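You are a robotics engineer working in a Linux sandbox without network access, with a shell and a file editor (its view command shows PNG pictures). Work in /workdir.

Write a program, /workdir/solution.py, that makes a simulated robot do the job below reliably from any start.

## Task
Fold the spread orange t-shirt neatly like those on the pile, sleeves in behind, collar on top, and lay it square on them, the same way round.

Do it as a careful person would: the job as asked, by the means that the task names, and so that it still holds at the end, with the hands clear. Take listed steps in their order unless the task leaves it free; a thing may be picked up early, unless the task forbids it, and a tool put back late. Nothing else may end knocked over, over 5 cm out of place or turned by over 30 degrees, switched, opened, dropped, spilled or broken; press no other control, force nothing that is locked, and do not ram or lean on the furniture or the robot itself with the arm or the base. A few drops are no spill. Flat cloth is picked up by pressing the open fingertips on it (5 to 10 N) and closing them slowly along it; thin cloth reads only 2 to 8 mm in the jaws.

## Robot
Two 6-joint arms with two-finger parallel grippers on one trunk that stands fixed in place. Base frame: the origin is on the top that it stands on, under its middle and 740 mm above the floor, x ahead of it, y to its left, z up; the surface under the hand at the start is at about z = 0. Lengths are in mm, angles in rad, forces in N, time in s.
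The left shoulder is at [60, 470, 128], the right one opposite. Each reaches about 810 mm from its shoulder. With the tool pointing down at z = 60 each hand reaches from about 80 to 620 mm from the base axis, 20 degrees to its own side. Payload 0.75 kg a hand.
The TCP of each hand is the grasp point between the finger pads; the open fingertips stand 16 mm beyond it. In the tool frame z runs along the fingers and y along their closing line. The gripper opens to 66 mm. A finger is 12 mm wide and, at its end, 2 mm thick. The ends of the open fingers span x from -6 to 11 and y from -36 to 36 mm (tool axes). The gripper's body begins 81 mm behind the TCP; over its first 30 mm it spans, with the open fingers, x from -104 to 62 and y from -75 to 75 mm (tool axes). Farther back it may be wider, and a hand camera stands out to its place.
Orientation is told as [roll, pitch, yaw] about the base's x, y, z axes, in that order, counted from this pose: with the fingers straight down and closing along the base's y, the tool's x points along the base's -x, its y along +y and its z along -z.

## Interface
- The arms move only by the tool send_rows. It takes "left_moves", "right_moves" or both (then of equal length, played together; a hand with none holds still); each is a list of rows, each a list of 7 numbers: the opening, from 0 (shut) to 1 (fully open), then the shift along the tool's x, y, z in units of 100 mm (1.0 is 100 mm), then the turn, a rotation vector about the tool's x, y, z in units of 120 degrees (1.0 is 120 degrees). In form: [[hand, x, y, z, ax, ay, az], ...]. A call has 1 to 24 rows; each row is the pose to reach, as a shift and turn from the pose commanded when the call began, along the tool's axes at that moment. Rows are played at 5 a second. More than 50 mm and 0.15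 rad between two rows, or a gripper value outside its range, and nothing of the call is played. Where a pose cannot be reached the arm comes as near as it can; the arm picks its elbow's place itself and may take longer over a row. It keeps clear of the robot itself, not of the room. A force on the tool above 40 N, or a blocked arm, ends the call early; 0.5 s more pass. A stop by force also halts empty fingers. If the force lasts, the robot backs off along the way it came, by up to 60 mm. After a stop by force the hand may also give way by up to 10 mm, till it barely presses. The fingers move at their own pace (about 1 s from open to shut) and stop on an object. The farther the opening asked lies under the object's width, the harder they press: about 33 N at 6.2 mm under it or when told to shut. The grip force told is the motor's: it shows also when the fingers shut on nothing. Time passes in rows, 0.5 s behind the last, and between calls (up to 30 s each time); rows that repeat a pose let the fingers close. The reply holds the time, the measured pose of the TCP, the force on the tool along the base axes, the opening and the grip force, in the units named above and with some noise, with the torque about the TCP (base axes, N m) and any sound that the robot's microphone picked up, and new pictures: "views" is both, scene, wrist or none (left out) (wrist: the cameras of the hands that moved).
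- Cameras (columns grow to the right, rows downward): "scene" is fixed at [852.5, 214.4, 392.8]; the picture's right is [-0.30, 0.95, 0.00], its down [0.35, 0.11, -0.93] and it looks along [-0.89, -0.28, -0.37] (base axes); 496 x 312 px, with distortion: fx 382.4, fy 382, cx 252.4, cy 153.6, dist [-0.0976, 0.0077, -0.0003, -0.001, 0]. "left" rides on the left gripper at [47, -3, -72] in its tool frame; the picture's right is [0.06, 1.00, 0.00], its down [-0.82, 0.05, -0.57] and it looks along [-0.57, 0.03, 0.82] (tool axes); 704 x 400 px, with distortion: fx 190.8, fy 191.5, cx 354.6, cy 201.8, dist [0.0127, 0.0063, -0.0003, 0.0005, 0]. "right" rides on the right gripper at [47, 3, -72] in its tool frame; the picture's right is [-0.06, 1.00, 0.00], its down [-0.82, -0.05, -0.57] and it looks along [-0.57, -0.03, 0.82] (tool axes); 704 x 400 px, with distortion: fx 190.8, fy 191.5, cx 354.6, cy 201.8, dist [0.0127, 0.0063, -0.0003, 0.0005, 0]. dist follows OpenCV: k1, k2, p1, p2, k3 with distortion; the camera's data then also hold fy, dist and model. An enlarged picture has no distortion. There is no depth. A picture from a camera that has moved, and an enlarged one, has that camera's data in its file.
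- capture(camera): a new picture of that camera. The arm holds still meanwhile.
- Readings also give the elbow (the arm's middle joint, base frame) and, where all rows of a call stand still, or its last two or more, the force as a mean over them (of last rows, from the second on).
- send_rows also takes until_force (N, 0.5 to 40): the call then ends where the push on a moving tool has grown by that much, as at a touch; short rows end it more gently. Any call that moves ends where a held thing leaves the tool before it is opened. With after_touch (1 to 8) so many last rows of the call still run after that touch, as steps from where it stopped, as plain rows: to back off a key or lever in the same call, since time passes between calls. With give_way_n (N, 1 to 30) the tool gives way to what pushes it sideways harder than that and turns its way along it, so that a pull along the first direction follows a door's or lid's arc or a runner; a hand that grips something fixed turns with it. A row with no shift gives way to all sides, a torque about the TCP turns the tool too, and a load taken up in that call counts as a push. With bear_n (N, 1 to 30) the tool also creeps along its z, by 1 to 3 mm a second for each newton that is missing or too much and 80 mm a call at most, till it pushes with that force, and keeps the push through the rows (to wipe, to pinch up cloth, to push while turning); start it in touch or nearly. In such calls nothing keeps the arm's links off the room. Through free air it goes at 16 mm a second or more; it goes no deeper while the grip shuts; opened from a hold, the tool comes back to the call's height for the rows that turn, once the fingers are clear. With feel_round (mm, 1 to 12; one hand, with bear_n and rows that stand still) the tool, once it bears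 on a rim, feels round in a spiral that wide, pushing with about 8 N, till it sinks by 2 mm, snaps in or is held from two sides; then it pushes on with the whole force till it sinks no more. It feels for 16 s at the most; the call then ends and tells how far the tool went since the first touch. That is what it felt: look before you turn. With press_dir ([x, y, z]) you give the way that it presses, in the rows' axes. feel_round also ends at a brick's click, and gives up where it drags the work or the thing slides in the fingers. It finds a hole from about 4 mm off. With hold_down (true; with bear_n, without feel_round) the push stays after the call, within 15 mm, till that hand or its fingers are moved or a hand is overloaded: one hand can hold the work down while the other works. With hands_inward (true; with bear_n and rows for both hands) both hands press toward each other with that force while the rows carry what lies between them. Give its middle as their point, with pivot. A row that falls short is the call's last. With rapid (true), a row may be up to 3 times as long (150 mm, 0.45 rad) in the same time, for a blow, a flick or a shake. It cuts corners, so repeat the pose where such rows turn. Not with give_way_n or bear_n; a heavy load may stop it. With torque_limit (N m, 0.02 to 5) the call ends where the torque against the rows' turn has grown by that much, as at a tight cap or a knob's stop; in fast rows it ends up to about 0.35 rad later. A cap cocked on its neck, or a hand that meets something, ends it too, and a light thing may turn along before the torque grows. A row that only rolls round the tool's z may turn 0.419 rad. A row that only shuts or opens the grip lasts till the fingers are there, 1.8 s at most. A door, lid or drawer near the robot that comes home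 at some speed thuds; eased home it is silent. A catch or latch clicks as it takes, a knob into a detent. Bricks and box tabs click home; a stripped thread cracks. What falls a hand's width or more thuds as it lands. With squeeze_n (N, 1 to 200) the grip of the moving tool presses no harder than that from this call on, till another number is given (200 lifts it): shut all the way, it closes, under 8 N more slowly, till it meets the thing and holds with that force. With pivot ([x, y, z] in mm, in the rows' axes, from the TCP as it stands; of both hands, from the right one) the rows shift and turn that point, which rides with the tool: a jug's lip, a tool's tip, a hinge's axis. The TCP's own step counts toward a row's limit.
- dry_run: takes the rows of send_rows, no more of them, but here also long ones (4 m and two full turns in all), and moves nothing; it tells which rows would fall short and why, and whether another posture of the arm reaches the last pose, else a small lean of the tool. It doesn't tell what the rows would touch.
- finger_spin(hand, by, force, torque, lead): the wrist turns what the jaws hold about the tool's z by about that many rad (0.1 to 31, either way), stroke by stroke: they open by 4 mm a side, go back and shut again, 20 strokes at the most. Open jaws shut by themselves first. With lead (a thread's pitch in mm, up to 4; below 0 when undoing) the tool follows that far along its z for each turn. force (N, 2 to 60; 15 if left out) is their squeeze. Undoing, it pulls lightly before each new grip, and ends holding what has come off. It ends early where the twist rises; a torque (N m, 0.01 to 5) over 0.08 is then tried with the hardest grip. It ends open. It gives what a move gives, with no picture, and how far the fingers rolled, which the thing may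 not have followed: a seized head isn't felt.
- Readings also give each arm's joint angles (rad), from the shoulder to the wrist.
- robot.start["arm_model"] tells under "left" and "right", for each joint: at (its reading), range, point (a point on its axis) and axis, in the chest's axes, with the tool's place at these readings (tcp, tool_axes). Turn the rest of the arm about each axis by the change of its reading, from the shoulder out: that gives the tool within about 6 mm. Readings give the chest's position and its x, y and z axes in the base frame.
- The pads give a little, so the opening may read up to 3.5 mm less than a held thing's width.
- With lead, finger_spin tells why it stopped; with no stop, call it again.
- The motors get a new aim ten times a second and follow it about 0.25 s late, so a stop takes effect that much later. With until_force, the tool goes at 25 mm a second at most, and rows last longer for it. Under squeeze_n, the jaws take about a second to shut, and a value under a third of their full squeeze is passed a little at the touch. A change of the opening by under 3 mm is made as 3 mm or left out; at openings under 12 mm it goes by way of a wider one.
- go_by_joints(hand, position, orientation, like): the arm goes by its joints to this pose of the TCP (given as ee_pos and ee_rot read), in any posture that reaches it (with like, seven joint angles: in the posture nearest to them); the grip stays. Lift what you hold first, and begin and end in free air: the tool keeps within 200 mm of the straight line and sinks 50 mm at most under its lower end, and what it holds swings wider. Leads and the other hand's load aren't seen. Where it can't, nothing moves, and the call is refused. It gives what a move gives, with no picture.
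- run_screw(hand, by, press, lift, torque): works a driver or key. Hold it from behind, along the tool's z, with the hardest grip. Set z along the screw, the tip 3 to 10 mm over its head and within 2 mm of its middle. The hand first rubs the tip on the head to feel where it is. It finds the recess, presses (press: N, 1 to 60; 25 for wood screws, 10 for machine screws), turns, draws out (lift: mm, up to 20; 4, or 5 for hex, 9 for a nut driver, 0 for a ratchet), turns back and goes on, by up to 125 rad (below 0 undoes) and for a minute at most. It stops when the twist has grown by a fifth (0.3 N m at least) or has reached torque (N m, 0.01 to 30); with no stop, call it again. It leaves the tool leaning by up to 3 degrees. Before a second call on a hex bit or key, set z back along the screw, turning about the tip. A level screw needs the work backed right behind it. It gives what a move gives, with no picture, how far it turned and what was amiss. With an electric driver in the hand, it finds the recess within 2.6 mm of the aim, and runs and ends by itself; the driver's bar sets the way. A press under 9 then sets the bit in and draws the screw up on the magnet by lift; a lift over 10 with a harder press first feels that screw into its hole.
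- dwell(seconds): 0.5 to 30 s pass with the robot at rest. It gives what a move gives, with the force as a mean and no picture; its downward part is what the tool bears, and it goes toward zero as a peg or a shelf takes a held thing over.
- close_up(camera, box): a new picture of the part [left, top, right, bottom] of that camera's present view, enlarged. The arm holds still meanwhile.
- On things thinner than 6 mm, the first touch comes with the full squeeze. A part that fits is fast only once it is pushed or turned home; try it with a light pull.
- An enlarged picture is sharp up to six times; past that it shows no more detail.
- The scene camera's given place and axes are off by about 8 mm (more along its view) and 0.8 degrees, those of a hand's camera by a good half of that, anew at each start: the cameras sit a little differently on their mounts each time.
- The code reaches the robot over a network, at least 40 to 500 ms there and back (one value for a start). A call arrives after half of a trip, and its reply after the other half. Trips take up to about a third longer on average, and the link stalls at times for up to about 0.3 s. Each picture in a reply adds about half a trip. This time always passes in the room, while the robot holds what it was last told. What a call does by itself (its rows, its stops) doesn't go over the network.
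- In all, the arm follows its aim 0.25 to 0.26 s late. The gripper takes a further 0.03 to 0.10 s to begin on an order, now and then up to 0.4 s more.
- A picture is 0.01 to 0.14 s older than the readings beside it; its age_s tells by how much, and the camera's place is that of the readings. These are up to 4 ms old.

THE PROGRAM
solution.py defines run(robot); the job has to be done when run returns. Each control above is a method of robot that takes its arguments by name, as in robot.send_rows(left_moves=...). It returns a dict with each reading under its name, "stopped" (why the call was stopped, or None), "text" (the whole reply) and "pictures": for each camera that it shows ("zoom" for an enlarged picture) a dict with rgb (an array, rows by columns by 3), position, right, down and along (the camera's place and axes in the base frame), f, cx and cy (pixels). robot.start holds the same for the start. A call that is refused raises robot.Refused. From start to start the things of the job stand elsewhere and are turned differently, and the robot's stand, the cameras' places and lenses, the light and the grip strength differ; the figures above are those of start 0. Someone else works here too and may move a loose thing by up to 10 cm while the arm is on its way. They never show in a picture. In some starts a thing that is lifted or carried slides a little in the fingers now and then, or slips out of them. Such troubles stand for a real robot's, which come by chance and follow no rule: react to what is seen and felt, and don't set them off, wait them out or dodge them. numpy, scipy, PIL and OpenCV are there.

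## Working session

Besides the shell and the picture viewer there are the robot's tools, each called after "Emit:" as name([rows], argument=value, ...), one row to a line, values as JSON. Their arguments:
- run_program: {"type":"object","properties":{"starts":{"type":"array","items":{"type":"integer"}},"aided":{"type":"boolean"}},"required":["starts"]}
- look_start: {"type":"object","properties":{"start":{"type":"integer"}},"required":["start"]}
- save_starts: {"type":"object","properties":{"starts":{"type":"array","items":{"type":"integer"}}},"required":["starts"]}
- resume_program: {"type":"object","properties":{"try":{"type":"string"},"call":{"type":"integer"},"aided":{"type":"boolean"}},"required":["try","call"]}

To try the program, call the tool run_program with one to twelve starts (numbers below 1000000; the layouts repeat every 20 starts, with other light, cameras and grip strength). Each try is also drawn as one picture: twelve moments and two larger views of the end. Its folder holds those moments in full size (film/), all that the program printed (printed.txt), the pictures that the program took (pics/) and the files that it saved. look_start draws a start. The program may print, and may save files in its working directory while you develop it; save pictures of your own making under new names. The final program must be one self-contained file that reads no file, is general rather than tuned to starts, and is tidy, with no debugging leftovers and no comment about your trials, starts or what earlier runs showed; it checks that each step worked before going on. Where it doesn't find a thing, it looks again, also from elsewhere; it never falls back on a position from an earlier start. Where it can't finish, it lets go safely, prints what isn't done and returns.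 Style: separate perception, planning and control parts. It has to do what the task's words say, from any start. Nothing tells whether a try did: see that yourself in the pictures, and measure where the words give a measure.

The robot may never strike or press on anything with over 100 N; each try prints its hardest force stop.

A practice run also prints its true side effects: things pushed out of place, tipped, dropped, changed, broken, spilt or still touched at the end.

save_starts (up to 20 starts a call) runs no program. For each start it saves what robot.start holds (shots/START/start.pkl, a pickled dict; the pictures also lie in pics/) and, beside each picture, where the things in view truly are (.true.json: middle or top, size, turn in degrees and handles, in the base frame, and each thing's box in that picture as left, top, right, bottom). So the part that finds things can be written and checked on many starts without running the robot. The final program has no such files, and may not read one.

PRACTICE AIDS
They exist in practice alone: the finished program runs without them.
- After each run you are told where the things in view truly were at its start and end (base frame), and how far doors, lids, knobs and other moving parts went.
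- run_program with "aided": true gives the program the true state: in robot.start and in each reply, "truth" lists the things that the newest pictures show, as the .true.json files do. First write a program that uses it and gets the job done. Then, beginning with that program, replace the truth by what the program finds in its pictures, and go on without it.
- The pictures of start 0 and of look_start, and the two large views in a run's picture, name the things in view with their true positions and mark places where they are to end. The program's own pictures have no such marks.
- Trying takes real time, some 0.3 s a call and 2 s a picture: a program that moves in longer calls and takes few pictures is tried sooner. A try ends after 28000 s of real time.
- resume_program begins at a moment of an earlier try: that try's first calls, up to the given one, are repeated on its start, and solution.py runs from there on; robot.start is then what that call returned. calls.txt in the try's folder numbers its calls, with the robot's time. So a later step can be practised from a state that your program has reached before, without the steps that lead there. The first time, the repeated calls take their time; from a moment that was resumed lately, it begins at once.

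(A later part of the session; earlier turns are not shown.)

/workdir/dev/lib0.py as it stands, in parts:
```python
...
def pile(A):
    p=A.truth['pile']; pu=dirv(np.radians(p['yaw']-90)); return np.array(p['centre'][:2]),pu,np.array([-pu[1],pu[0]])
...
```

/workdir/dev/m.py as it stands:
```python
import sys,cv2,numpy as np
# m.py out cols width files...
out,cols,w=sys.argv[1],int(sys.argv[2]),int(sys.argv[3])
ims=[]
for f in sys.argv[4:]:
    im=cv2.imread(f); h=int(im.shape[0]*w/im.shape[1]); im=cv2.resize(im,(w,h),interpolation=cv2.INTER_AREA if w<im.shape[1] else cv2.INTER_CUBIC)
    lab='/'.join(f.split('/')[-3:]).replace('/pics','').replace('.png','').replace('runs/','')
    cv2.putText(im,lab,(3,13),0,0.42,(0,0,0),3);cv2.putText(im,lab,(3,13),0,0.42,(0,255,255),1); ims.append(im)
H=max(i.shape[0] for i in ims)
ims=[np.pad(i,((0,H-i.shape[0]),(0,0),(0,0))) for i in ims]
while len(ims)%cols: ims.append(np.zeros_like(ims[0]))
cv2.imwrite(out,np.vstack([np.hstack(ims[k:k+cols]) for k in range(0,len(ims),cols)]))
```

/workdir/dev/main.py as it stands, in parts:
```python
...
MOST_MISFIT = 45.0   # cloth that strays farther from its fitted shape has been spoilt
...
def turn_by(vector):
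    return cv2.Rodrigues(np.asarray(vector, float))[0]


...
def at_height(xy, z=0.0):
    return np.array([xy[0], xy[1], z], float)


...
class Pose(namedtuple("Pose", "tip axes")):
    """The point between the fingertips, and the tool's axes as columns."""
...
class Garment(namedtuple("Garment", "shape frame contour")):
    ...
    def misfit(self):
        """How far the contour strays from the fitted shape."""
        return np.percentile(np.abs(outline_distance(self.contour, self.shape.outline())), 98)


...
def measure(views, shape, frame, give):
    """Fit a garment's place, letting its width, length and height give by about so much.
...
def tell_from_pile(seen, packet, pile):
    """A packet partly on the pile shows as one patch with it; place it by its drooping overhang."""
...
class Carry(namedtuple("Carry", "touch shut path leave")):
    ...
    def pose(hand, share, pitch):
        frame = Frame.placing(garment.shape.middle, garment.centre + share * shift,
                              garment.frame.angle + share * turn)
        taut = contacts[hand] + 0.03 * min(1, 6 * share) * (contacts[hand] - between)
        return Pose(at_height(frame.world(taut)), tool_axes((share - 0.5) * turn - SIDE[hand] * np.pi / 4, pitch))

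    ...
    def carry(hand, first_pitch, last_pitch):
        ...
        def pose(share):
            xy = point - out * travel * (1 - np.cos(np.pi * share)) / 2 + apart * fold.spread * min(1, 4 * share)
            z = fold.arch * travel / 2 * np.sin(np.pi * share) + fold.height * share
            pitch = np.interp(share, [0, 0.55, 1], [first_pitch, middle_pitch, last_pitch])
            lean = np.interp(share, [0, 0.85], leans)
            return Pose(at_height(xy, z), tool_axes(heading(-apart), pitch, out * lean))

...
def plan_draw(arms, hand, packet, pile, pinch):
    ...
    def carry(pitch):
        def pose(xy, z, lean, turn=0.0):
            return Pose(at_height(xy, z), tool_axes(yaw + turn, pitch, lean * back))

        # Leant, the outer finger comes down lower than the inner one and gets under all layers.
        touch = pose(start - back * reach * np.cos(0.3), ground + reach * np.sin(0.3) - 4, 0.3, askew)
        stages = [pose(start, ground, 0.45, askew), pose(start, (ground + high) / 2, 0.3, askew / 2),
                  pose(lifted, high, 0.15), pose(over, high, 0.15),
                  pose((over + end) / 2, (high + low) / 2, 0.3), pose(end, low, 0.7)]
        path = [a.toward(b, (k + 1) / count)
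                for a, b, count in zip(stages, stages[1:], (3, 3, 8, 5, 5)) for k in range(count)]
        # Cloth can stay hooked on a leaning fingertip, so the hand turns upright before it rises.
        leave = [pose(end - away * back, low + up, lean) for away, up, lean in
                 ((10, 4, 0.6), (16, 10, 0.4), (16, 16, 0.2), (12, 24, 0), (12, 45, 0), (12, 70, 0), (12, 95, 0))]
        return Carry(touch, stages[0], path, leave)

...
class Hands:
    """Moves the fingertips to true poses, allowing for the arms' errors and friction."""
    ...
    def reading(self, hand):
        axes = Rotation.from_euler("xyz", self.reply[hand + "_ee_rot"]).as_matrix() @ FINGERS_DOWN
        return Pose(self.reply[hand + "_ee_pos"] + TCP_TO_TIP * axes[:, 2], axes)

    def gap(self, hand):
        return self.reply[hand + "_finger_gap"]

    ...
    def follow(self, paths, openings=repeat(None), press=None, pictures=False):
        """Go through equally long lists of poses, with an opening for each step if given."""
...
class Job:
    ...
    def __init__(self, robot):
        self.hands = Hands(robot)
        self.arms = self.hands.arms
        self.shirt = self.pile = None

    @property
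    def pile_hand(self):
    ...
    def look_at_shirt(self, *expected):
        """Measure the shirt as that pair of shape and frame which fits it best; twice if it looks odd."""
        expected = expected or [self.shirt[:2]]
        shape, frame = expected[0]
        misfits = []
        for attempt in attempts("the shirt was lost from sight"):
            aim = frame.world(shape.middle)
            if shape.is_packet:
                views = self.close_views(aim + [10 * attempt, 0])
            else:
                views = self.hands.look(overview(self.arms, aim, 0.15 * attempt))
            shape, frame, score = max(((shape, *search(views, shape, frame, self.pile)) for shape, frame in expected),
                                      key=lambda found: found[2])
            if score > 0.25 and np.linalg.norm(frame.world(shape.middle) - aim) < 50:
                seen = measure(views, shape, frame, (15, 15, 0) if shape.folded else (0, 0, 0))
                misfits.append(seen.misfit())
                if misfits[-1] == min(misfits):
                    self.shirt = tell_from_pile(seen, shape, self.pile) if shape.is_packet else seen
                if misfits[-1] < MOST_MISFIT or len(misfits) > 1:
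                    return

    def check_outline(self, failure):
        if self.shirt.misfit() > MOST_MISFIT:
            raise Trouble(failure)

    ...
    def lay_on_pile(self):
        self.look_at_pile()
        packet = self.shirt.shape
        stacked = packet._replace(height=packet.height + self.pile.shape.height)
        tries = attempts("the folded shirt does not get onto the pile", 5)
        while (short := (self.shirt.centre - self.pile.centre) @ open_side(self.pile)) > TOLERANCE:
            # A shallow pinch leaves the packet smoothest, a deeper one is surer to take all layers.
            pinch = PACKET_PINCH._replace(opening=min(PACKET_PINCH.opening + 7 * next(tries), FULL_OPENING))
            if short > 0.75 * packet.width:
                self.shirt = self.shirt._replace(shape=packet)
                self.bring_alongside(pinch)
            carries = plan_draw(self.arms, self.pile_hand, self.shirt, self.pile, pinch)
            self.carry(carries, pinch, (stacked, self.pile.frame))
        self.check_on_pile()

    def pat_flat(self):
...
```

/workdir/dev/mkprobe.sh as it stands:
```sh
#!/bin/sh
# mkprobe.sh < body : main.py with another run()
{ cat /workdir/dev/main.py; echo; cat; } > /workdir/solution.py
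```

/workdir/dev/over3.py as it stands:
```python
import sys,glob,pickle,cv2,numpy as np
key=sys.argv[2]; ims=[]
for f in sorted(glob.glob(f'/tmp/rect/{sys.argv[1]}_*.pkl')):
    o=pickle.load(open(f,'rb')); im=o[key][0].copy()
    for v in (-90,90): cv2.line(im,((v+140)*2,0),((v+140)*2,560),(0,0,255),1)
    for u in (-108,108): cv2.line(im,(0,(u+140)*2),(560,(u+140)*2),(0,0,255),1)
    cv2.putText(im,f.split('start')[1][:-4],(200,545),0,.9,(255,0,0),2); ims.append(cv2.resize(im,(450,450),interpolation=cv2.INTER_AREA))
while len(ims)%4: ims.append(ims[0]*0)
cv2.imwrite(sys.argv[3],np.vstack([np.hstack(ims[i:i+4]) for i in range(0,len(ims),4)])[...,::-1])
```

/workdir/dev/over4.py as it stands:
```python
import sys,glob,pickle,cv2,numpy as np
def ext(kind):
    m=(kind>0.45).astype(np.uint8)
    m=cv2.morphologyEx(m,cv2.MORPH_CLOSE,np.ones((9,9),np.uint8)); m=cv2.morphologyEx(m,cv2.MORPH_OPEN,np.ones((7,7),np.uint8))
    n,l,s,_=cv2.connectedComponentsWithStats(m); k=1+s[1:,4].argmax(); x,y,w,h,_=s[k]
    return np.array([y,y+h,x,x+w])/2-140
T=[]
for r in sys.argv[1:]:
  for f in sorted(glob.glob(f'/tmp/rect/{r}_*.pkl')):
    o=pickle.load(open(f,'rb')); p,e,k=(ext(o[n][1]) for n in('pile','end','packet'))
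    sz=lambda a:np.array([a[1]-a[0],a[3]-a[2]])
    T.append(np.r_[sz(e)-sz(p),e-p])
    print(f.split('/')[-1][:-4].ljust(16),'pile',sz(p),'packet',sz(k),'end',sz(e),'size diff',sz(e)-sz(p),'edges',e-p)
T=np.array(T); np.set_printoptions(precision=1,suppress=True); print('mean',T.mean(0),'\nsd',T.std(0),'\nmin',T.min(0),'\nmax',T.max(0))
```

View /tmp/a.png

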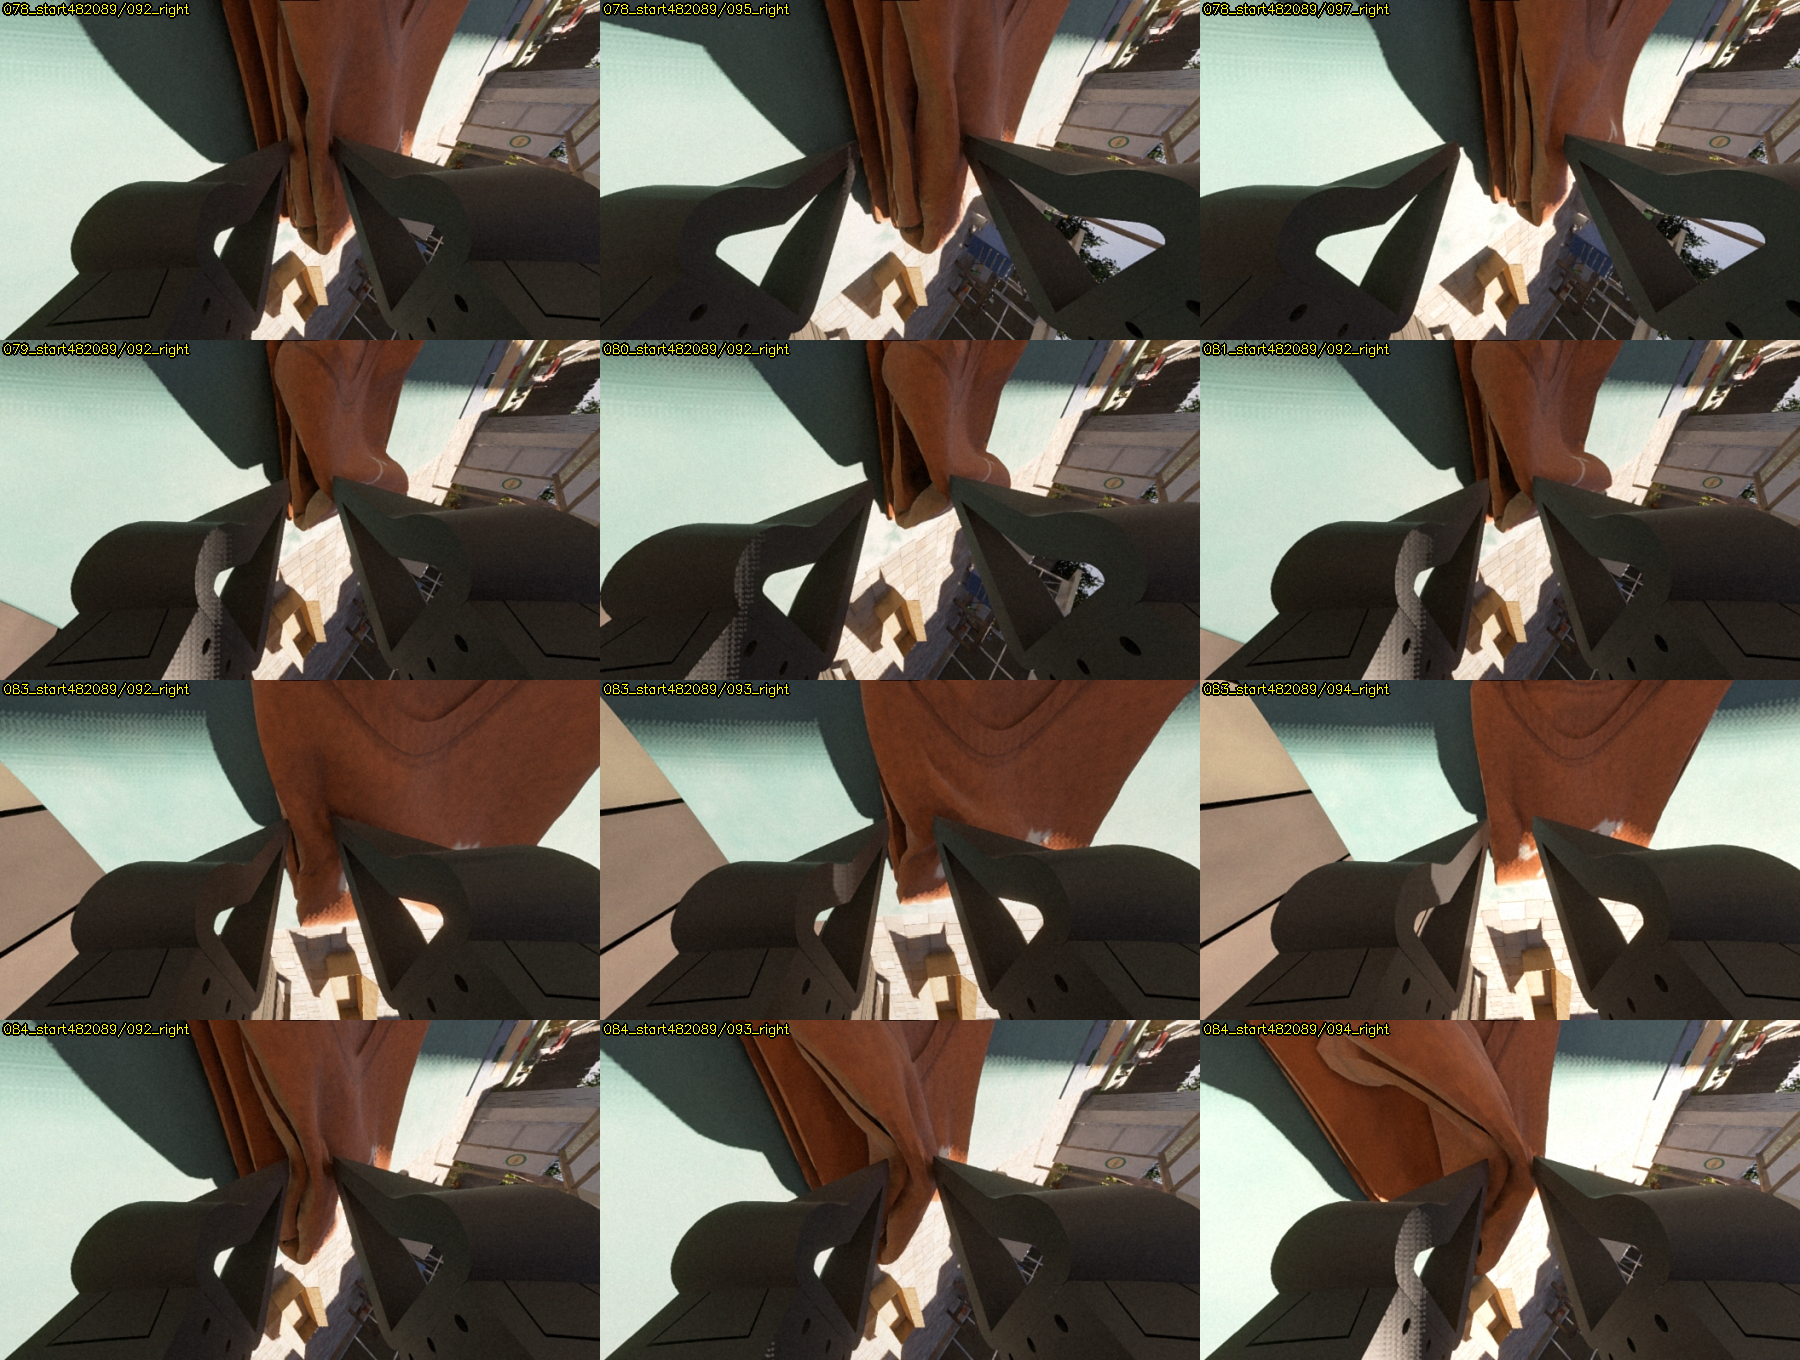

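```bash
cd /workdir/dev; cat > rel2.sh <<'EOF'
#!/bin/sh
# rel2.sh "(away,up,lean) now" "[[rows]]"; row = away, up, lean, opening, pitch, twist
/workdir/dev/mkprobe.sh <<E
def run(robot):
    h = Hands(robot); p = h.pose("right"); back = np.array([0., 1.]); a0, u0, l0 = $1
    def P(a, u, l, o, pitch=0, twist=0):
        return Pose(p.tip + at_height(-(a - a0) * back, u - u0), turn_by([0, 0, twist]) @ turn_by([0, pitch, 0]) @ turn_by([l - l0, 0, 0]) @ p.axes)
    for rows in $2:
        h.follow({"right": [P(*r) for r in rows]}, [r[3] for r in rows], pictures=True)
        print(h.reply["t"], np.round(h.reading("right").tip), h.gap("right"), h.reply["right_force"])
E
EOF
chmod +x rel2.sh; ./rel2.sh "(12,95,0)" "[[(12,70,0,26),(12,55,0,26)],[(12,55,-.2,26),(12,55,-.45,26),(12,55,-.45,26)],[(12,55,0,26),(12,95,0,26),(12,95,0,26)]]"
```

```text
(no output)
```

Emit:
resume_program(try="091_start642418", call=68)

```text
start 642418: the program ran to its end; ended at 230 s after 3 calls; force stops 0; side effects: none; picture: runs/095_start642418/film.png
truly, at the start (base frame, mm): orange t-shirt middle [374.0, 144.0, 2.0], its own corners (two of the hem, then the upper outer ends) [[609.0, 306.0, 2.0], [602.0, -27.0, 2.0], [254.0, -106.0, 3.0], [264.0, 399.0, 3.0]], the middle of its top edge [171.0, 148.0, 2.0], 100% lying open; folded orange t-shirt middle [437.0, -297.0, 31.0], turned 91.0 degrees; folded orange t-shirt middle [439.0, -300.0, 10.0], turned 89.0 degrees
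truly, at the end (base frame, mm): orange t-shirt middle [446.0, -303.0, 57.0], its own corners (two of the hem, then the upper outer ends) [[344.0, -325.0, 53.0], [340.0, -290.0, 63.0], [434.0, -342.0, 54.0], [429.0, -258.0, 50.0]], the middle of its top edge [350.0, -328.0, 62.0], 25% lying open; folded orange t-shirt middle [437.0, -297.0, 31.0], turned 91.0 degrees; folded orange t-shirt middle [439.0, -300.0, 10.0], turned 89.0 degrees
225.3 [ 450. -383.  122.] 26.2 [-0.4, 1.5, 1.0]
227.6 [ 452. -384.  123.] 25.8 [-1.5, -1.7, -1.2]
229.9 [ 448. -383.  160.] 25.8 [0.4, -0.9, -2.1]
```

```bash
cd /workdir/dev; ./rel2.sh "(12,95,0)" "[[(12,70,0,26),(12,55,0,26),(12,55,0,26,.4),(12,55,0,26,.4)],[(12,55,0,26,-.4),(12,55,0,26,-.4)],[(12,55,0,26),(12,95,0,26),(12,95,0,26)]]"
```

```text
(no output)
```

Emit:
resume_program(try="091_start642418", call=68)

```text
start 642418: the program ran to its end; ended at 231 s after 3 calls; force stops 0; side effects: crew tee is still touched; picture: runs/096_start642418/film.png
truly, at the start (base frame, mm): orange t-shirt middle [374.0, 144.0, 2.0], its own corners (two of the hem, then the upper outer ends) [[609.0, 306.0, 2.0], [602.0, -27.0, 2.0], [254.0, -106.0, 3.0], [264.0, 399.0, 3.0]], the middle of its top edge [171.0, 148.0, 2.0], 100% lying open; folded orange t-shirt middle [437.0, -297.0, 31.0], turned 91.0 degrees; folded orange t-shirt middle [439.0, -300.0, 10.0], turned 89.0 degrees
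truly, at the end (base frame, mm): orange t-shirt middle [443.0, -303.0, 70.0], its own corners (two of the hem, then the upper outer ends) [[345.0, -326.0, 54.0], [340.0, -293.0, 62.0], [436.0, -335.0, 84.0], [428.0, -260.0, 50.0]], the middle of its top edge [355.0, -331.0, 62.0], 22% lying open; folded orange t-shirt middle [437.0, -297.0, 31.0], turned 91.0 degrees; folded orange t-shirt middle [439.0, -300.0, 10.0], turned 89.0 degrees
226.1 [ 452. -382.  125.] 26.2 [-4.4, 1.0, -1.1]
228.6 [ 449. -386.  119.] 26.2 [2.9, 0.6, 0.0]
230.8 [ 450. -381.  158.] 26.2 [0.4, -0.8, -2.4]
```

```bash
cd /workdir/dev; ./rel2.sh "(12,95,0)" "[[(12,70,0,26),(12,55,0,26),(12,55,0,26,0,.6),(12,55,0,26,0,.6)],[(12,55,0,26,0,-.6),(12,55,0,26,0,-.6)],[(12,55,0,26),(12,95,0,26),(12,95,0,26)]]"
```

```text
(no output)
```

Emit:
resume_program(try="091_start642418", call=68)

```text
start 642418: the program ran to its end; ended at 233 s after 3 calls; force stops 0; side effects: crew tee is still touched; picture: runs/097_start642418/film.png
truly, at the start (base frame, mm): orange t-shirt middle [374.0, 144.0, 2.0], its own corners (two of the hem, then the upper outer ends) [[609.0, 306.0, 2.0], [602.0, -27.0, 2.0], [254.0, -106.0, 3.0], [264.0, 399.0, 3.0]], the middle of its top edge [171.0, 148.0, 2.0], 100% lying open; folded orange t-shirt middle [437.0, -297.0, 31.0], turned 91.0 degrees; folded orange t-shirt middle [439.0, -300.0, 10.0], turned 89.0 degrees
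truly, at the end (base frame, mm): orange t-shirt middle [442.0, -304.0, 72.0], its own corners (two of the hem, then the upper outer ends) [[345.0, -326.0, 53.0], [340.0, -295.0, 61.0], [436.0, -337.0, 86.0], [428.0, -262.0, 50.0]], the middle of its top edge [356.0, -334.0, 62.0], 22% lying open; folded orange t-shirt middle [437.0, -297.0, 31.0], turned 91.0 degrees; folded orange t-shirt middle [439.0, -300.0, 10.0], turned 89.0 degrees
226.5 [ 451. -384.  124.] 26.2 [-3.5, 0.8, -1.2]
229.6 [ 451. -384.  119.] 26.2 [3.3, 0.7, 0.2]
232.2 [ 449. -381.  161.] 26.2 [0.5, -0.8, -2.4]
```

```bash
cd /workdir/dev; ./rel2.sh "(12,95,0)" "[[(12,70,0,26),(12,55,0,26)]+[(12,55,0,0)]*5,[(12,55,0,26)]*5,[(12,55,0,26),(12,95,0,26),(12,95,0,26)]]"
```

```text
(no output)
```

Emit:
resume_program(try="091_start642418", call=68)

```text
start 642418: the program ran to its end; ended at 232 s after 3 calls; force stops 0; side effects: crew tee is still touched; picture: runs/098_start642418/film.png
truly, at the start (base frame, mm): orange t-shirt middle [374.0, 144.0, 2.0], its own corners (two of the hem, then the upper outer ends) [[609.0, 306.0, 2.0], [602.0, -27.0, 2.0], [254.0, -106.0, 3.0], [264.0, 399.0, 3.0]], the middle of its top edge [171.0, 148.0, 2.0], 100% lying open; folded orange t-shirt middle [437.0, -297.0, 31.0], turned 91.0 degrees; folded orange t-shirt middle [439.0, -300.0, 10.0], turned 89.0 degrees
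truly, at the end (base frame, mm): orange t-shirt middle [443.0, -304.0, 70.0], its own corners (two of the hem, then the upper outer ends) [[345.0, -326.0, 53.0], [340.0, -293.0, 62.0], [435.0, -336.0, 83.0], [428.0, -260.0, 50.0]], the middle of its top edge [354.0, -331.0, 62.0], 22% lying open; folded orange t-shirt middle [437.0, -297.0, 31.0], turned 91.0 degrees; folded orange t-shirt middle [439.0, -300.0, 10.0], turned 89.0 degrees
227.1 [ 450. -384.  121.] 1.0 [1.0, -0.5, 0.4]
229.2 [ 449. -384.  117.] 25.8 [-2.0, -1.1, 0.2]
231.2 [ 449. -383.  158.] 25.8 [1.3, 0.9, -1.9]
```

```bash
cd /workdir; cp dev/main.py solution.py; F=""; for R in $(ls -d runs/* | tail -4); do F="$F $(ls $R/pics/*_right.png | tail -3)"; done; python3 dev/m.py /tmp/a.png 3 520 $F
```

```text
(no output)
```

View /tmp/a.png

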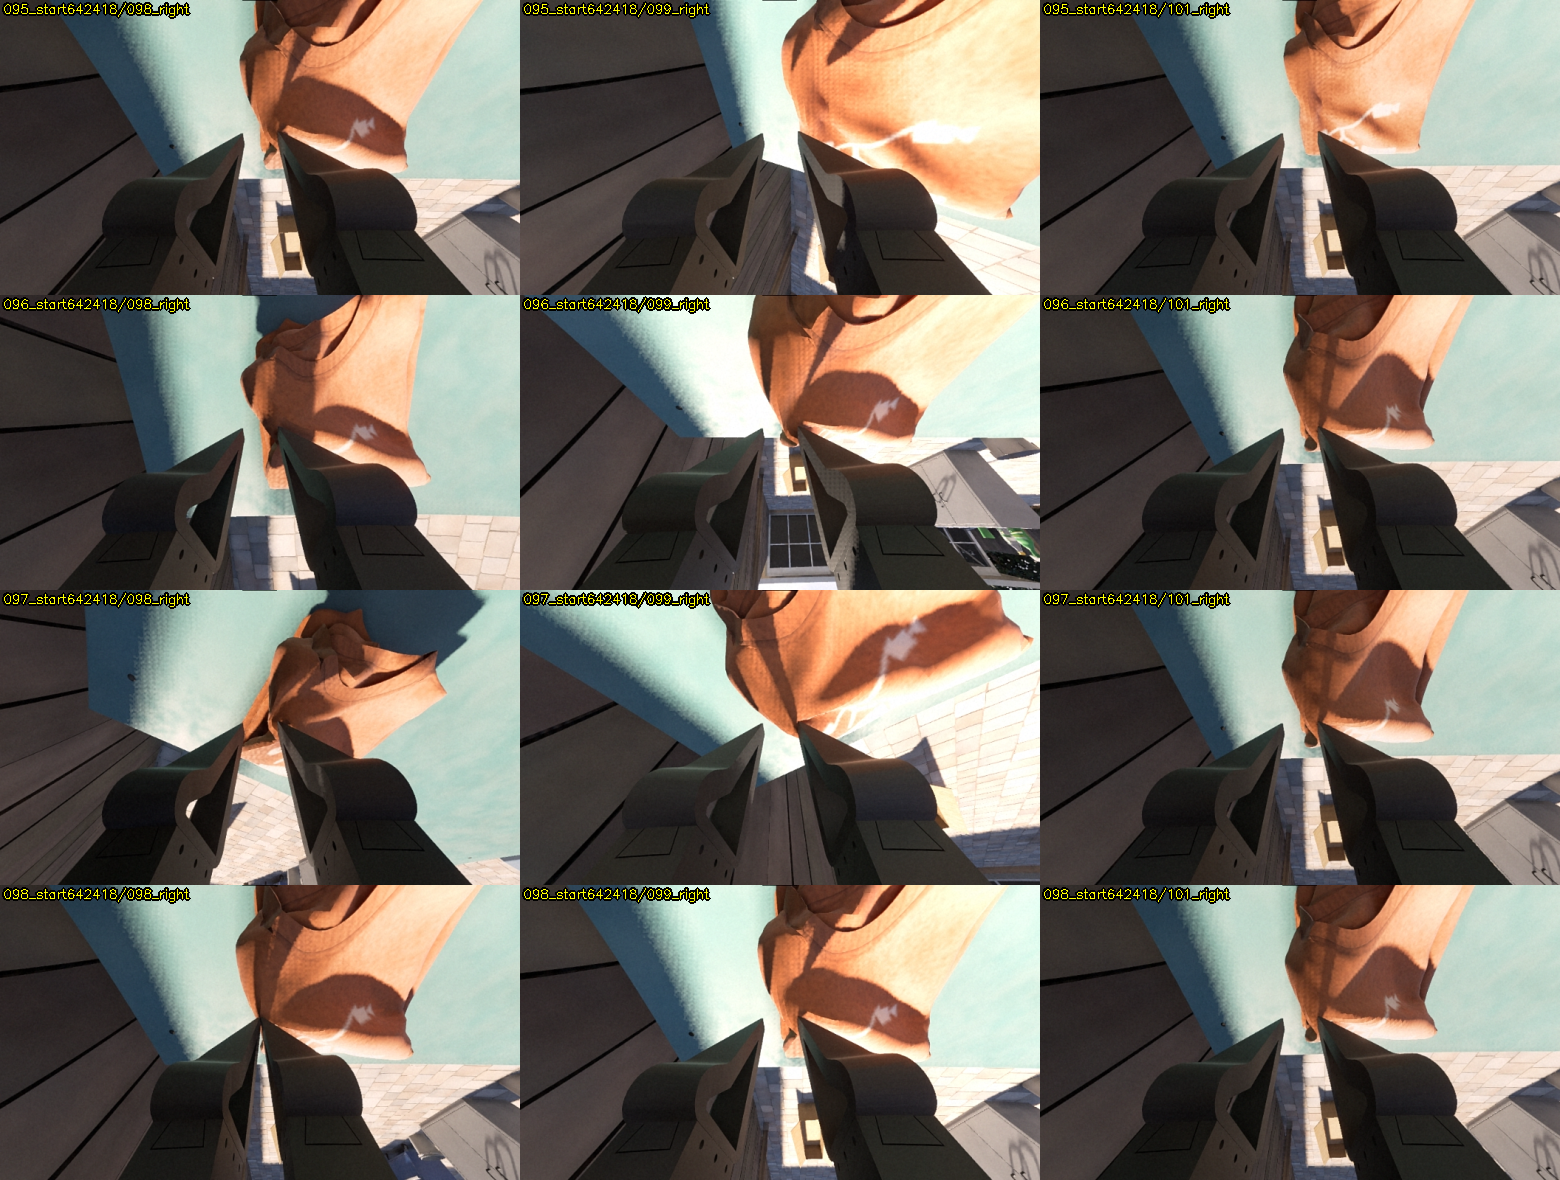

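```bash
cd /workdir/dev; ./rel2.sh "(2,7,.7)" "[[(0,0,.7,26)]*5+[(10,4,.6,26),(16,10,.4,26),(16,16,.2,26),(12,24,0,26),(12,45,0,26),(12,70,0,26),(12,95,0,26)]]"
```

```text
(no output)
```

Emit:
resume_program(try="091_start642418", call=67)

```text
start 642418: the program ran to its end; ended at 224 s after 1 calls; force stops 0; side effects: none; picture: runs/099_start642418/film.png
truly, at the start (base frame, mm): orange t-shirt middle [374.0, 144.0, 2.0], its own corners (two of the hem, then the upper outer ends) [[609.0, 306.0, 2.0], [602.0, -27.0, 2.0], [254.0, -106.0, 3.0], [264.0, 399.0, 3.0]], the middle of its top edge [171.0, 148.0, 2.0], 100% lying open; folded orange t-shirt middle [437.0, -297.0, 31.0], turned 91.0 degrees; folded orange t-shirt middle [439.0, -300.0, 10.0], turned 89.0 degrees
truly, at the end (base frame, mm): orange t-shirt middle [443.0, -297.0, 56.0], its own corners (two of the hem, then the upper outer ends) [[345.0, -326.0, 53.0], [339.0, -281.0, 56.0], [431.0, -329.0, 53.0], [428.0, -250.0, 50.0]], the middle of its top edge [341.0, -310.0, 56.0], 25% lying open; folded orange t-shirt middle [437.0, -298.0, 31.0], turned 91.0 degrees; folded orange t-shirt middle [439.0, -301.0, 10.0], turned 88.0 degrees
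224.0 [ 457. -386.  152.] 25.8 [-0.2, 1.4, -1.8]
```

```bash
cd /workdir/dev; ./rel2.sh "(2,7,.7)" "[[(0,0,.7,26)]*5+[(10,4,.6,26),(16,10,.4,26),(16,16,.2,26),(12,24,0,26),(10,29,-.28,26),(8,34,-.55,26),(8,48,-.55,26),(8,70,-.55,26),(8,95,-.55,26)]]"
```

```text
(no output)
```

Emit:
resume_program(try="091_start642418", call=67)

```text
start 642418: the program ran to its end; ended at 225 s after 1 calls; force stops 0; side effects: none; picture: runs/100_start642418/film.png
truly, at the start (base frame, mm): orange t-shirt middle [374.0, 144.0, 2.0], its own corners (two of the hem, then the upper outer ends) [[609.0, 306.0, 2.0], [602.0, -27.0, 2.0], [254.0, -106.0, 3.0], [264.0, 399.0, 3.0]], the middle of its top edge [171.0, 148.0, 2.0], 100% lying open; folded orange t-shirt middle [437.0, -297.0, 31.0], turned 91.0 degrees; folded orange t-shirt middle [439.0, -300.0, 10.0], turned 89.0 degrees
truly, at the end (base frame, mm): orange t-shirt middle [444.0, -298.0, 56.0], its own corners (two of the hem, then the upper outer ends) [[345.0, -326.0, 53.0], [339.0, -282.0, 56.0], [431.0, -329.0, 54.0], [429.0, -250.0, 50.0]], the middle of its top edge [341.0, -311.0, 55.0], 25% lying open; folded orange t-shirt middle [437.0, -298.0, 31.0], turned 91.0 degrees; folded orange t-shirt middle [439.0, -301.0, 10.0], turned 88.0 degrees
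225.0 [ 456. -384.  151.] 25.8 [-0.3, 1.3, -1.8]
```

Emit:
resume_program(try="074_start482089", call=63)

```text
start 482089: the program ran to its end; ended at 201 s after 1 calls; force stops 0; side effects: none; picture: runs/101_start482089/film.png
truly, at the start (base frame, mm): orange t-shirt middle [331.0, 111.0, 2.0], its own corners (two of the hem, then the upper outer ends) [[539.0, 306.0, 2.0], [582.0, -24.0, 2.0], [250.0, -154.0, 3.0], [185.0, 347.0, 3.0]], the middle of its top edge [130.0, 85.0, 2.0], 100% lying open; folded orange t-shirt middle [437.0, -297.0, 31.0], turned 91.0 degrees; folded orange t-shirt middle [439.0, -300.0, 10.0], turned 89.0 degrees
truly, at the end (base frame, mm): orange t-shirt middle [446.0, -300.0, 55.0], its own corners (two of the hem, then the upper outer ends) [[341.0, -330.0, 55.0], [344.0, -264.0, 51.0], [432.0, -327.0, 58.0], [464.0, -315.0, 47.0]], the middle of its top edge [342.0, -315.0, 58.0], 26% lying open; folded orange t-shirt middle [437.0, -297.0, 31.0], turned 91.0 degrees; folded orange t-shirt middle [439.0, -300.0, 10.0], turned 89.0 degrees
200.8 [ 436. -380.  134.] 26.0 [0.5, 0.2, -1.4]
```

```bash
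cd /workdir; cp dev/main.py solution.py; F=""; for R in $(ls -d runs/* | tail -3); do F="$F $(ls $R/pics/*_right.png | tail -1)"; done; python3 dev/m.py /tmp/a.png 3 600 $F; cd dev; ls ../runs | grep -E '^091_' | grep -v 642418 | OMP_NUM_THREADS=1 xargs -P 2 -n 1 python3 over2.py; python3 over4.py 091; python3 over3.py 091 end /tmp/b.png
```

```text
091_start197489  pile [215.5 183. ] packet [216.5 186.5] end [217.  194.5] size diff [ 1.5 11.5] edges [ 2.   3.5 -4.5  7. ]
091_start286275  pile [214.5 194. ] packet [216.  192.5] end [209. 191.] size diff [-5.5 -3. ] edges [ 1.5 -4.   0.  -3. ]
091_start375061  pile [212.  191.5] packet [216. 185.] end [209. 193.] size diff [-3.   1.5] edges [ 0.  -3.  -3.  -1.5]
091_start464846  pile [207.5 183. ] packet [212.5 183. ] end [201.5 189. ] size diff [-6.  6.] edges [ 2.5 -3.5  0.   6. ]
091_start542555  pile [210.  181.5] packet [221.  186.5] end [214.5 188. ] size diff [4.5 6.5] edges [ 1.5  6.  -2.5  4. ]
091_start553632  pile [212.  180.5] packet [213.5 187.5] end [213.5 190. ] size diff [1.5 9.5] edges [ 1.5  3.  -6.   3.5]
091_start631347  pile [217.  180.5] packet [213.5 187.5] end [212.  185.5] size diff [-5.  5.] edges [ 1. -4. -5.  0.]
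091_start720130  pile [211.  182.5] packet [214.  186.5] end [219. 185.] size diff [8.  2.5] edges [-3.5  4.5 -4.  -1.5]
091_start731204  pile [211.5 182. ] packet [214. 186.] end [211.  188.5] size diff [-0.5  6.5] edges [ 2.5  2.  -5.5  1. ]
091_start819917  pile [212.5 182.5] packet [215.5 188.5] end [212.  189.5] size diff [-0.5  7. ] edges [ 2.5  2.  -6.5  0.5]
091_start908703  pile [210. 184.] packet [210.  179.5] end [207.5 189.5] size diff [-2.5  5.5] edges [-0.5 -3.  -6.  -0.5]
mean [-0.7  5.3  1.   0.3 -3.9  1.4] 
sd [4.2 3.7 1.7 3.7 2.2 3.1] 
min [-6.  -3.  -3.5 -4.  -6.5 -3. ] 
max [ 8.  11.5  2.5  6.   0.   7. ]
```

View /tmp/a.png

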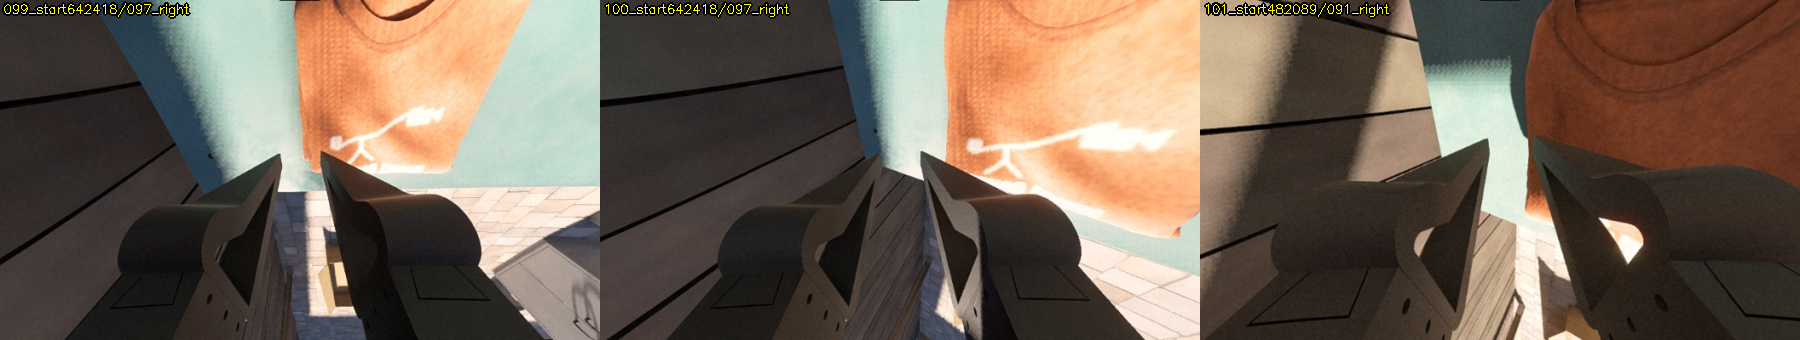

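View /tmp/b.png

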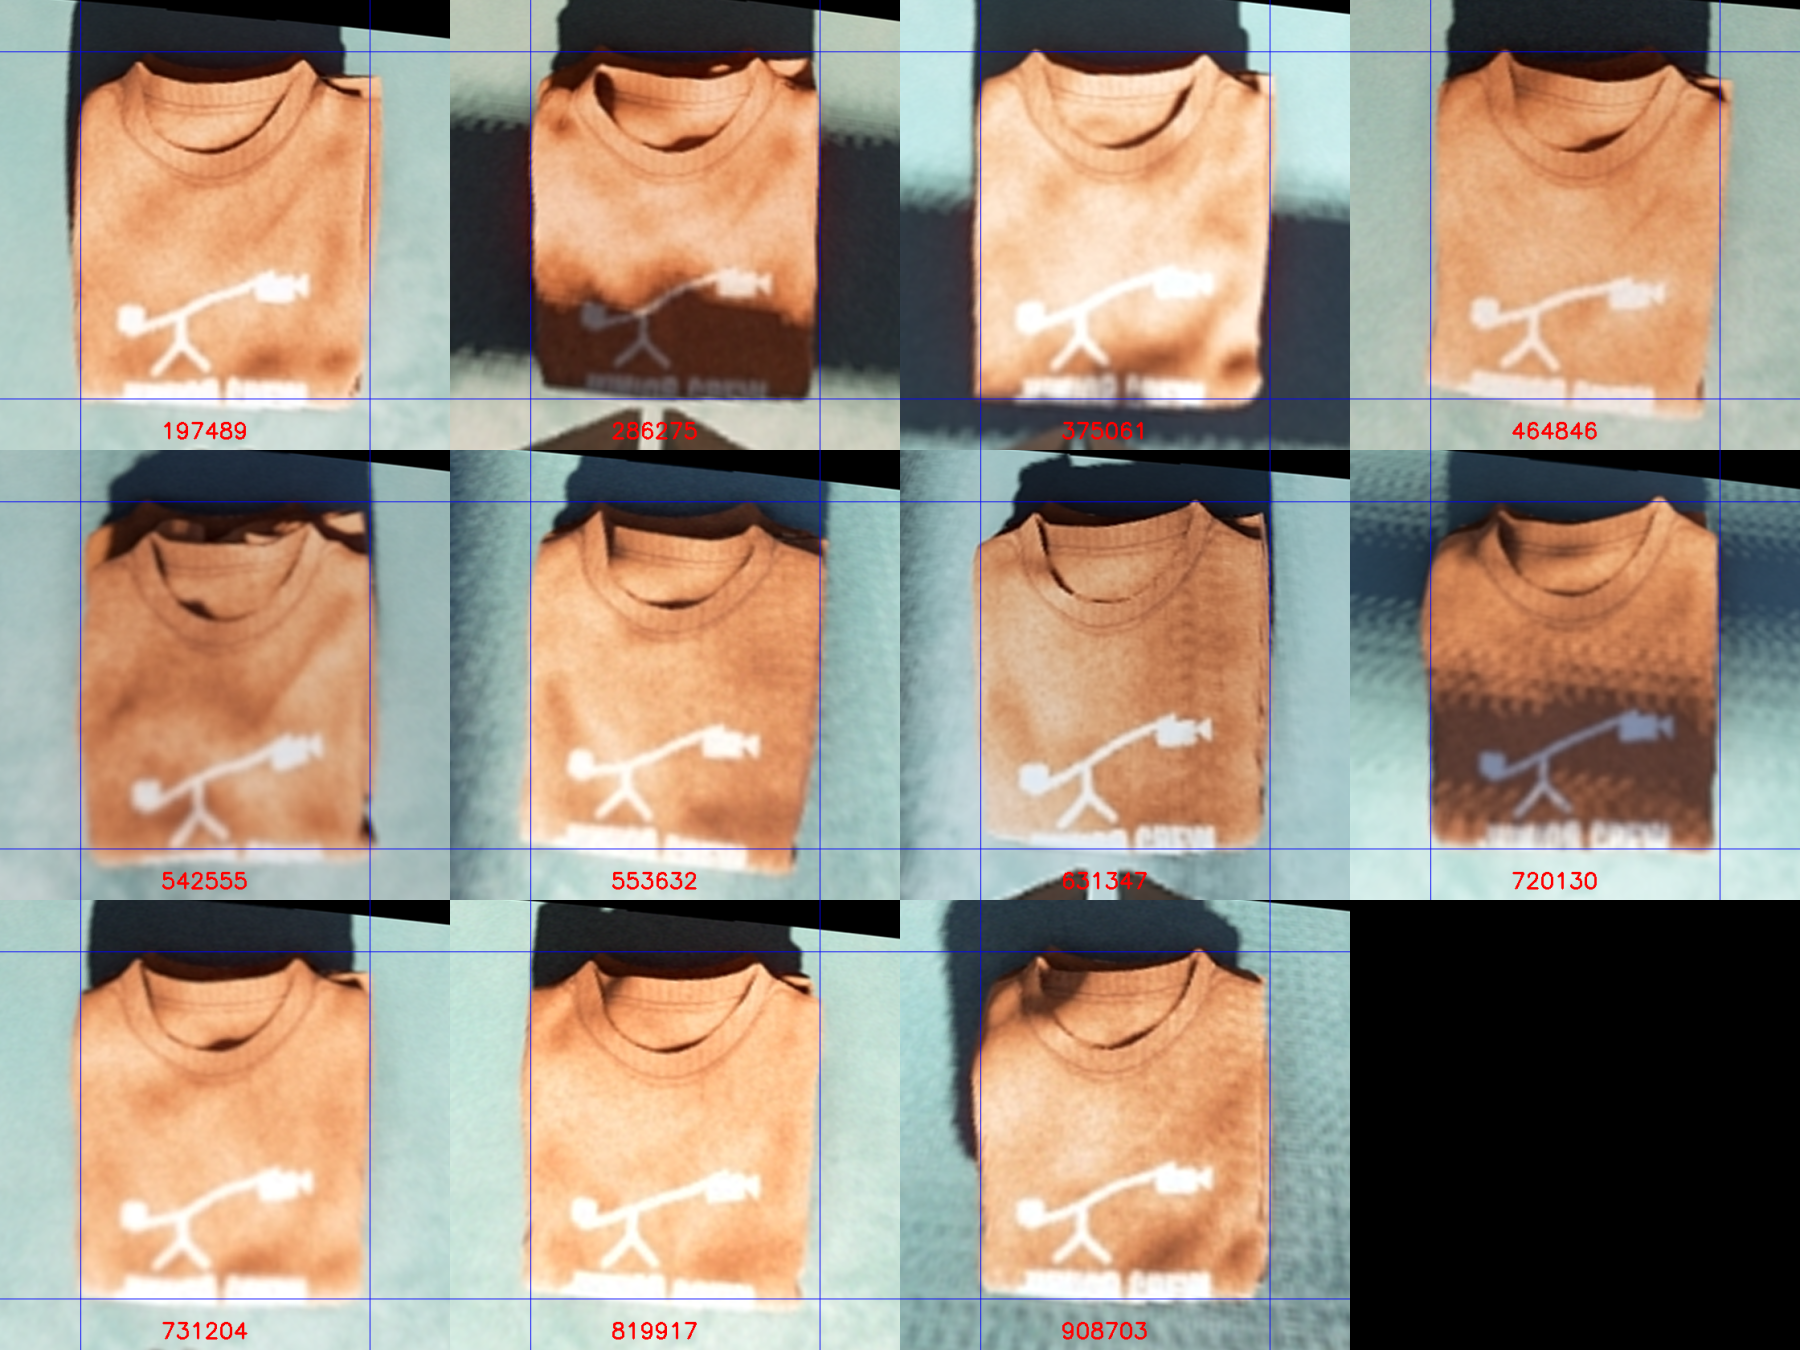

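```bash
cd /workdir/dev; python3 - <<'EOF'
s=open('main.py').read()
def rep(a,b):
    global s
    assert s.count(a)==1,a
    s=s.replace(a,b)
rep('''        # Cloth can stay hooked on a leaning fingertip, so the hand turns upright before it rises.
        leave = [pose(end - away * back, low + up, lean) for away, up, lean in
                 ((10, 4, 0.6), (16, 10, 0.4), (16, 16, 0.2), (12, 24, 0), (12, 45, 0), (12, 70, 0), (12, 95, 0))]
''','''        # Cloth can stay hooked on the inner fingertip; it slides off when the hand leans the other way.
        leave = [pose(end - away * back, low + up, lean) for away, up, lean in
                 ((10, 4, 0.6), (16, 10, 0.4), (16, 16, 0.2), (12, 24, 0), (10, 29, -0.28),
                  (8, 34, -0.55), (8, 44, -0.55), (8, 55, -0.55), (8, 72, -0.55), (8, 95, -0.55))]
''')
rep('''        self.shirt = self.pile = None
''','''        self.shirt = self.pile = None
        self.misfit = 0.0  # of the patch of cloth in which the shirt was last seen
''')
rep('''        shape, frame = expected[0]
        misfits = []
''','''        shape, frame = expected[0]
        sightings = []
''')
rep('''                seen = measure(views, shape, frame, (15, 15, 0) if shape.folded else (0, 0, 0))
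                misfits.append(seen.misfit())
                if misfits[-1] == min(misfits):
                    self.shirt = tell_from_pile(seen, shape, self.pile) if shape.is_packet else seen
                if misfits[-1] < MOST_MISFIT or len(misfits) > 1:
                    return
''','''                seen = measure(views, shape, frame, (15, 15, 0) if shape.folded else (0, 0, 0))
                sightings.append((seen.misfit(), tell_from_pile(seen, shape, self.pile) if shape.is_packet else seen))
                self.misfit, self.shirt = min(sightings, key=lambda sighting: sighting[0])
                if self.misfit < MOST_MISFIT or len(sightings) > 1:
                    return
''')
rep('''        if self.shirt.misfit() > MOST_MISFIT:''','''        if self.misfit > MOST_MISFIT:''')
rep('''            self.carry(carries, pinch, (stacked, self.pile.frame))
''','''            self.carry(carries, pinch, (stacked, self.pile.frame))
            self.check_outline("the folded shirt has come open")
''')
open('main.py','w').write(s)
EOF
diff main_091.py main.py; awk 'length>120' main.py; cat plantest.py | head -60; grep -l "DROP.*lay_on_pile" ../runs/*/log.txt
```

```text
703c703
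<         # Cloth can stay hooked on a leaning fingertip, so the hand turns upright before it rises.
---
>         # Cloth can stay hooked on the inner fingertip; it slides off when the hand leans the other way.
705c705,706
<                  ((10, 4, 0.6), (16, 10, 0.4), (16, 16, 0.2), (12, 24, 0), (12, 45, 0), (12, 70, 0), (12, 95, 0))]
---
>                  ((10, 4, 0.6), (16, 10, 0.4), (16, 16, 0.2), (12, 24, 0), (10, 29, -0.28),
>                   (8, 34, -0.55), (8, 44, -0.55), (8, 55, -0.55), (8, 72, -0.55), (8, 95, -0.55))]
864a866
>         self.misfit = 0.0  # of the patch of cloth in which the shirt was last seen
922c924
<         misfits = []
---
>         sightings = []
933,936c935,937
<                 misfits.append(seen.misfit())
<                 if misfits[-1] == min(misfits):
<                     self.shirt = tell_from_pile(seen, shape, self.pile) if shape.is_packet else seen
<                 if misfits[-1] < MOST_MISFIT or len(misfits) > 1:
---
>                 sightings.append((seen.misfit(), tell_from_pile(seen, shape, self.pile) if shape.is_packet else seen))
>                 self.misfit, self.shirt = min(sightings, key=lambda sighting: sighting[0])
>                 if self.misfit < MOST_MISFIT or len(sightings) > 1:
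940c941
<         if self.shirt.misfit() > MOST_MISFIT:
---
>         if self.misfit > MOST_MISFIT:
1086a1088
>             self.check_outline("the folded shirt has come open")
import sys,pickle,json; sys.path.insert(0,'dev')
import main; from main import *
np.set_printoptions(precision=2,suppress=True,linewidth=200)
s=pickle.load(open('/workdir/shots/0/start.pkl','rb')); arms={h:Arm(s['arm_model'][h],np.array(s['chest position'])) for h in SIDE}
T=[]; lt=main.least_tilt
def least(*a):
    try: r=lt(*a)
    except Trouble: r=9.
    T.append(round(float(r),2)); return r
main.least_tilt=least
B=np.array([[x,y,z] for x in np.linspace(-104,62,6) for y in np.linspace(-1,1,5)*(75 if x>-45 else 30) for z in(-97,-127,-160)]+[[0,y,z] for y in(-30,30) for z in(0,-50,-200)])
def clear(a,b): return np.linalg.norm((a.tip+B@a.axes.T)[:,None]-(b.tip+B@b.axes.T),axis=2).min()
def seq(P):
    return [int(min(clear(a['left'].toward(b['left'],f),a['right'].toward(b['right'],f)) for f in np.linspace(0.1,1,8))) for a,b in zip(P,P[1:])]
def show(n,*a): print(n,*a,'tilt',T[:]); T.clear()
sh=spread_shape(HALF_SHIRT)
def G(sh,c,a):
    o=sh.outline(); o=np.vstack([np.linspace(p,q,40) for p,q in zip(o,np.roll(o,-1,0))]); return Garment(sh,Frame.placing(sh.middle,np.array(c,float),a),o)
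def sl(name,g,con,c,a):
    p=plan_slide(arms,g,con,np.array(c,float),a); show(name,min(seq([overview(arms,g.centre)]+[dict(zip(p,q)) for q in zip(*p.values())]+[overview(arms,np.array(c,float))])) if len(con)>1 else '')
def fo(name,g,C): show(name,min(seq([overview(arms,g.centre)]+[dict(zip(C,q)) for q in zip(*[poses_of(c) for c in C.values()])]+[overview(arms,g.centre)])))
if __name__=='__main__':
  for c in((397,55),(358,167),(338,110),(392,120)):
    c=np.array(c,float); P=[overview(arms,np.array([350,60.]))]+survey_poses(arms,c); show(c,seq(P))
    sl('across',G(sh,c,.1),{'left':np.array([130,120.]),'right':np.array([280,-120.])},ACROSS_AT,ACROSS)
  for d in((0,0,0),(15,15,.08),(15,-15,-.08),(-15,15,.08),(-15,-15,-.08)):
    g=G(sh,ACROSS_AT+d[:2],ACROSS+d[2])
    for side in(-1,1): fo(f'side {side}',g,plan_side_fold(arms,g,side,189))
    g=G(sh._replace(folded=(-1,1),width=189),LENGTHWISE_AT+d[:2],LENGTHWISE+d[2]); fo('half',g,plan_half_fold(arms,g,226))
  sl('len',G(g.shape,ACROSS_AT,ACROSS),{'left':np.array([100,-50.]),'right':np.array([350,50.])},LENGTHWISE_AT,LENGTHWISE)
  for c in((437,-297),(437,-347),(500,-297),(360,-297)):
    pile=G(g.shape._replace(length=229,height=42),c,0); P=pile_poses(arms,'right',pile.centre); show('pile',[p['right'].tip for p in P])
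    k=G(pile.shape,pile.centre+[0,244],0); plan_draw(arms,'right',k,pile,53); o=overview(arms,k.centre); show('draw',clear(*o.values()))
  o=overview(arms,np.array([250,0.])); show('packet',clear(*o.values()),[p.tip for p in o.values()])
../runs/046_start10/log.txt
../runs/046_start11/log.txt
../runs/046_start9/log.txt
../runs/047_start10/log.txt
../runs/047_start11/log.txt
../runs/048_start10/log.txt
../runs/048_start11/log.txt
../runs/048_start5/log.txt
../runs/048_start6/log.txt
../runs/048_start7/log.txt
../runs/048_start8/log.txt
../runs/049_start5/log.txt
../runs/049_start6/log.txt
../runs/049_start9/log.txt
../runs/050_start0/log.txt
../runs/050_start12/log.txt
../runs/050_start13/log.txt
../runs/050_start6/log.txt
```

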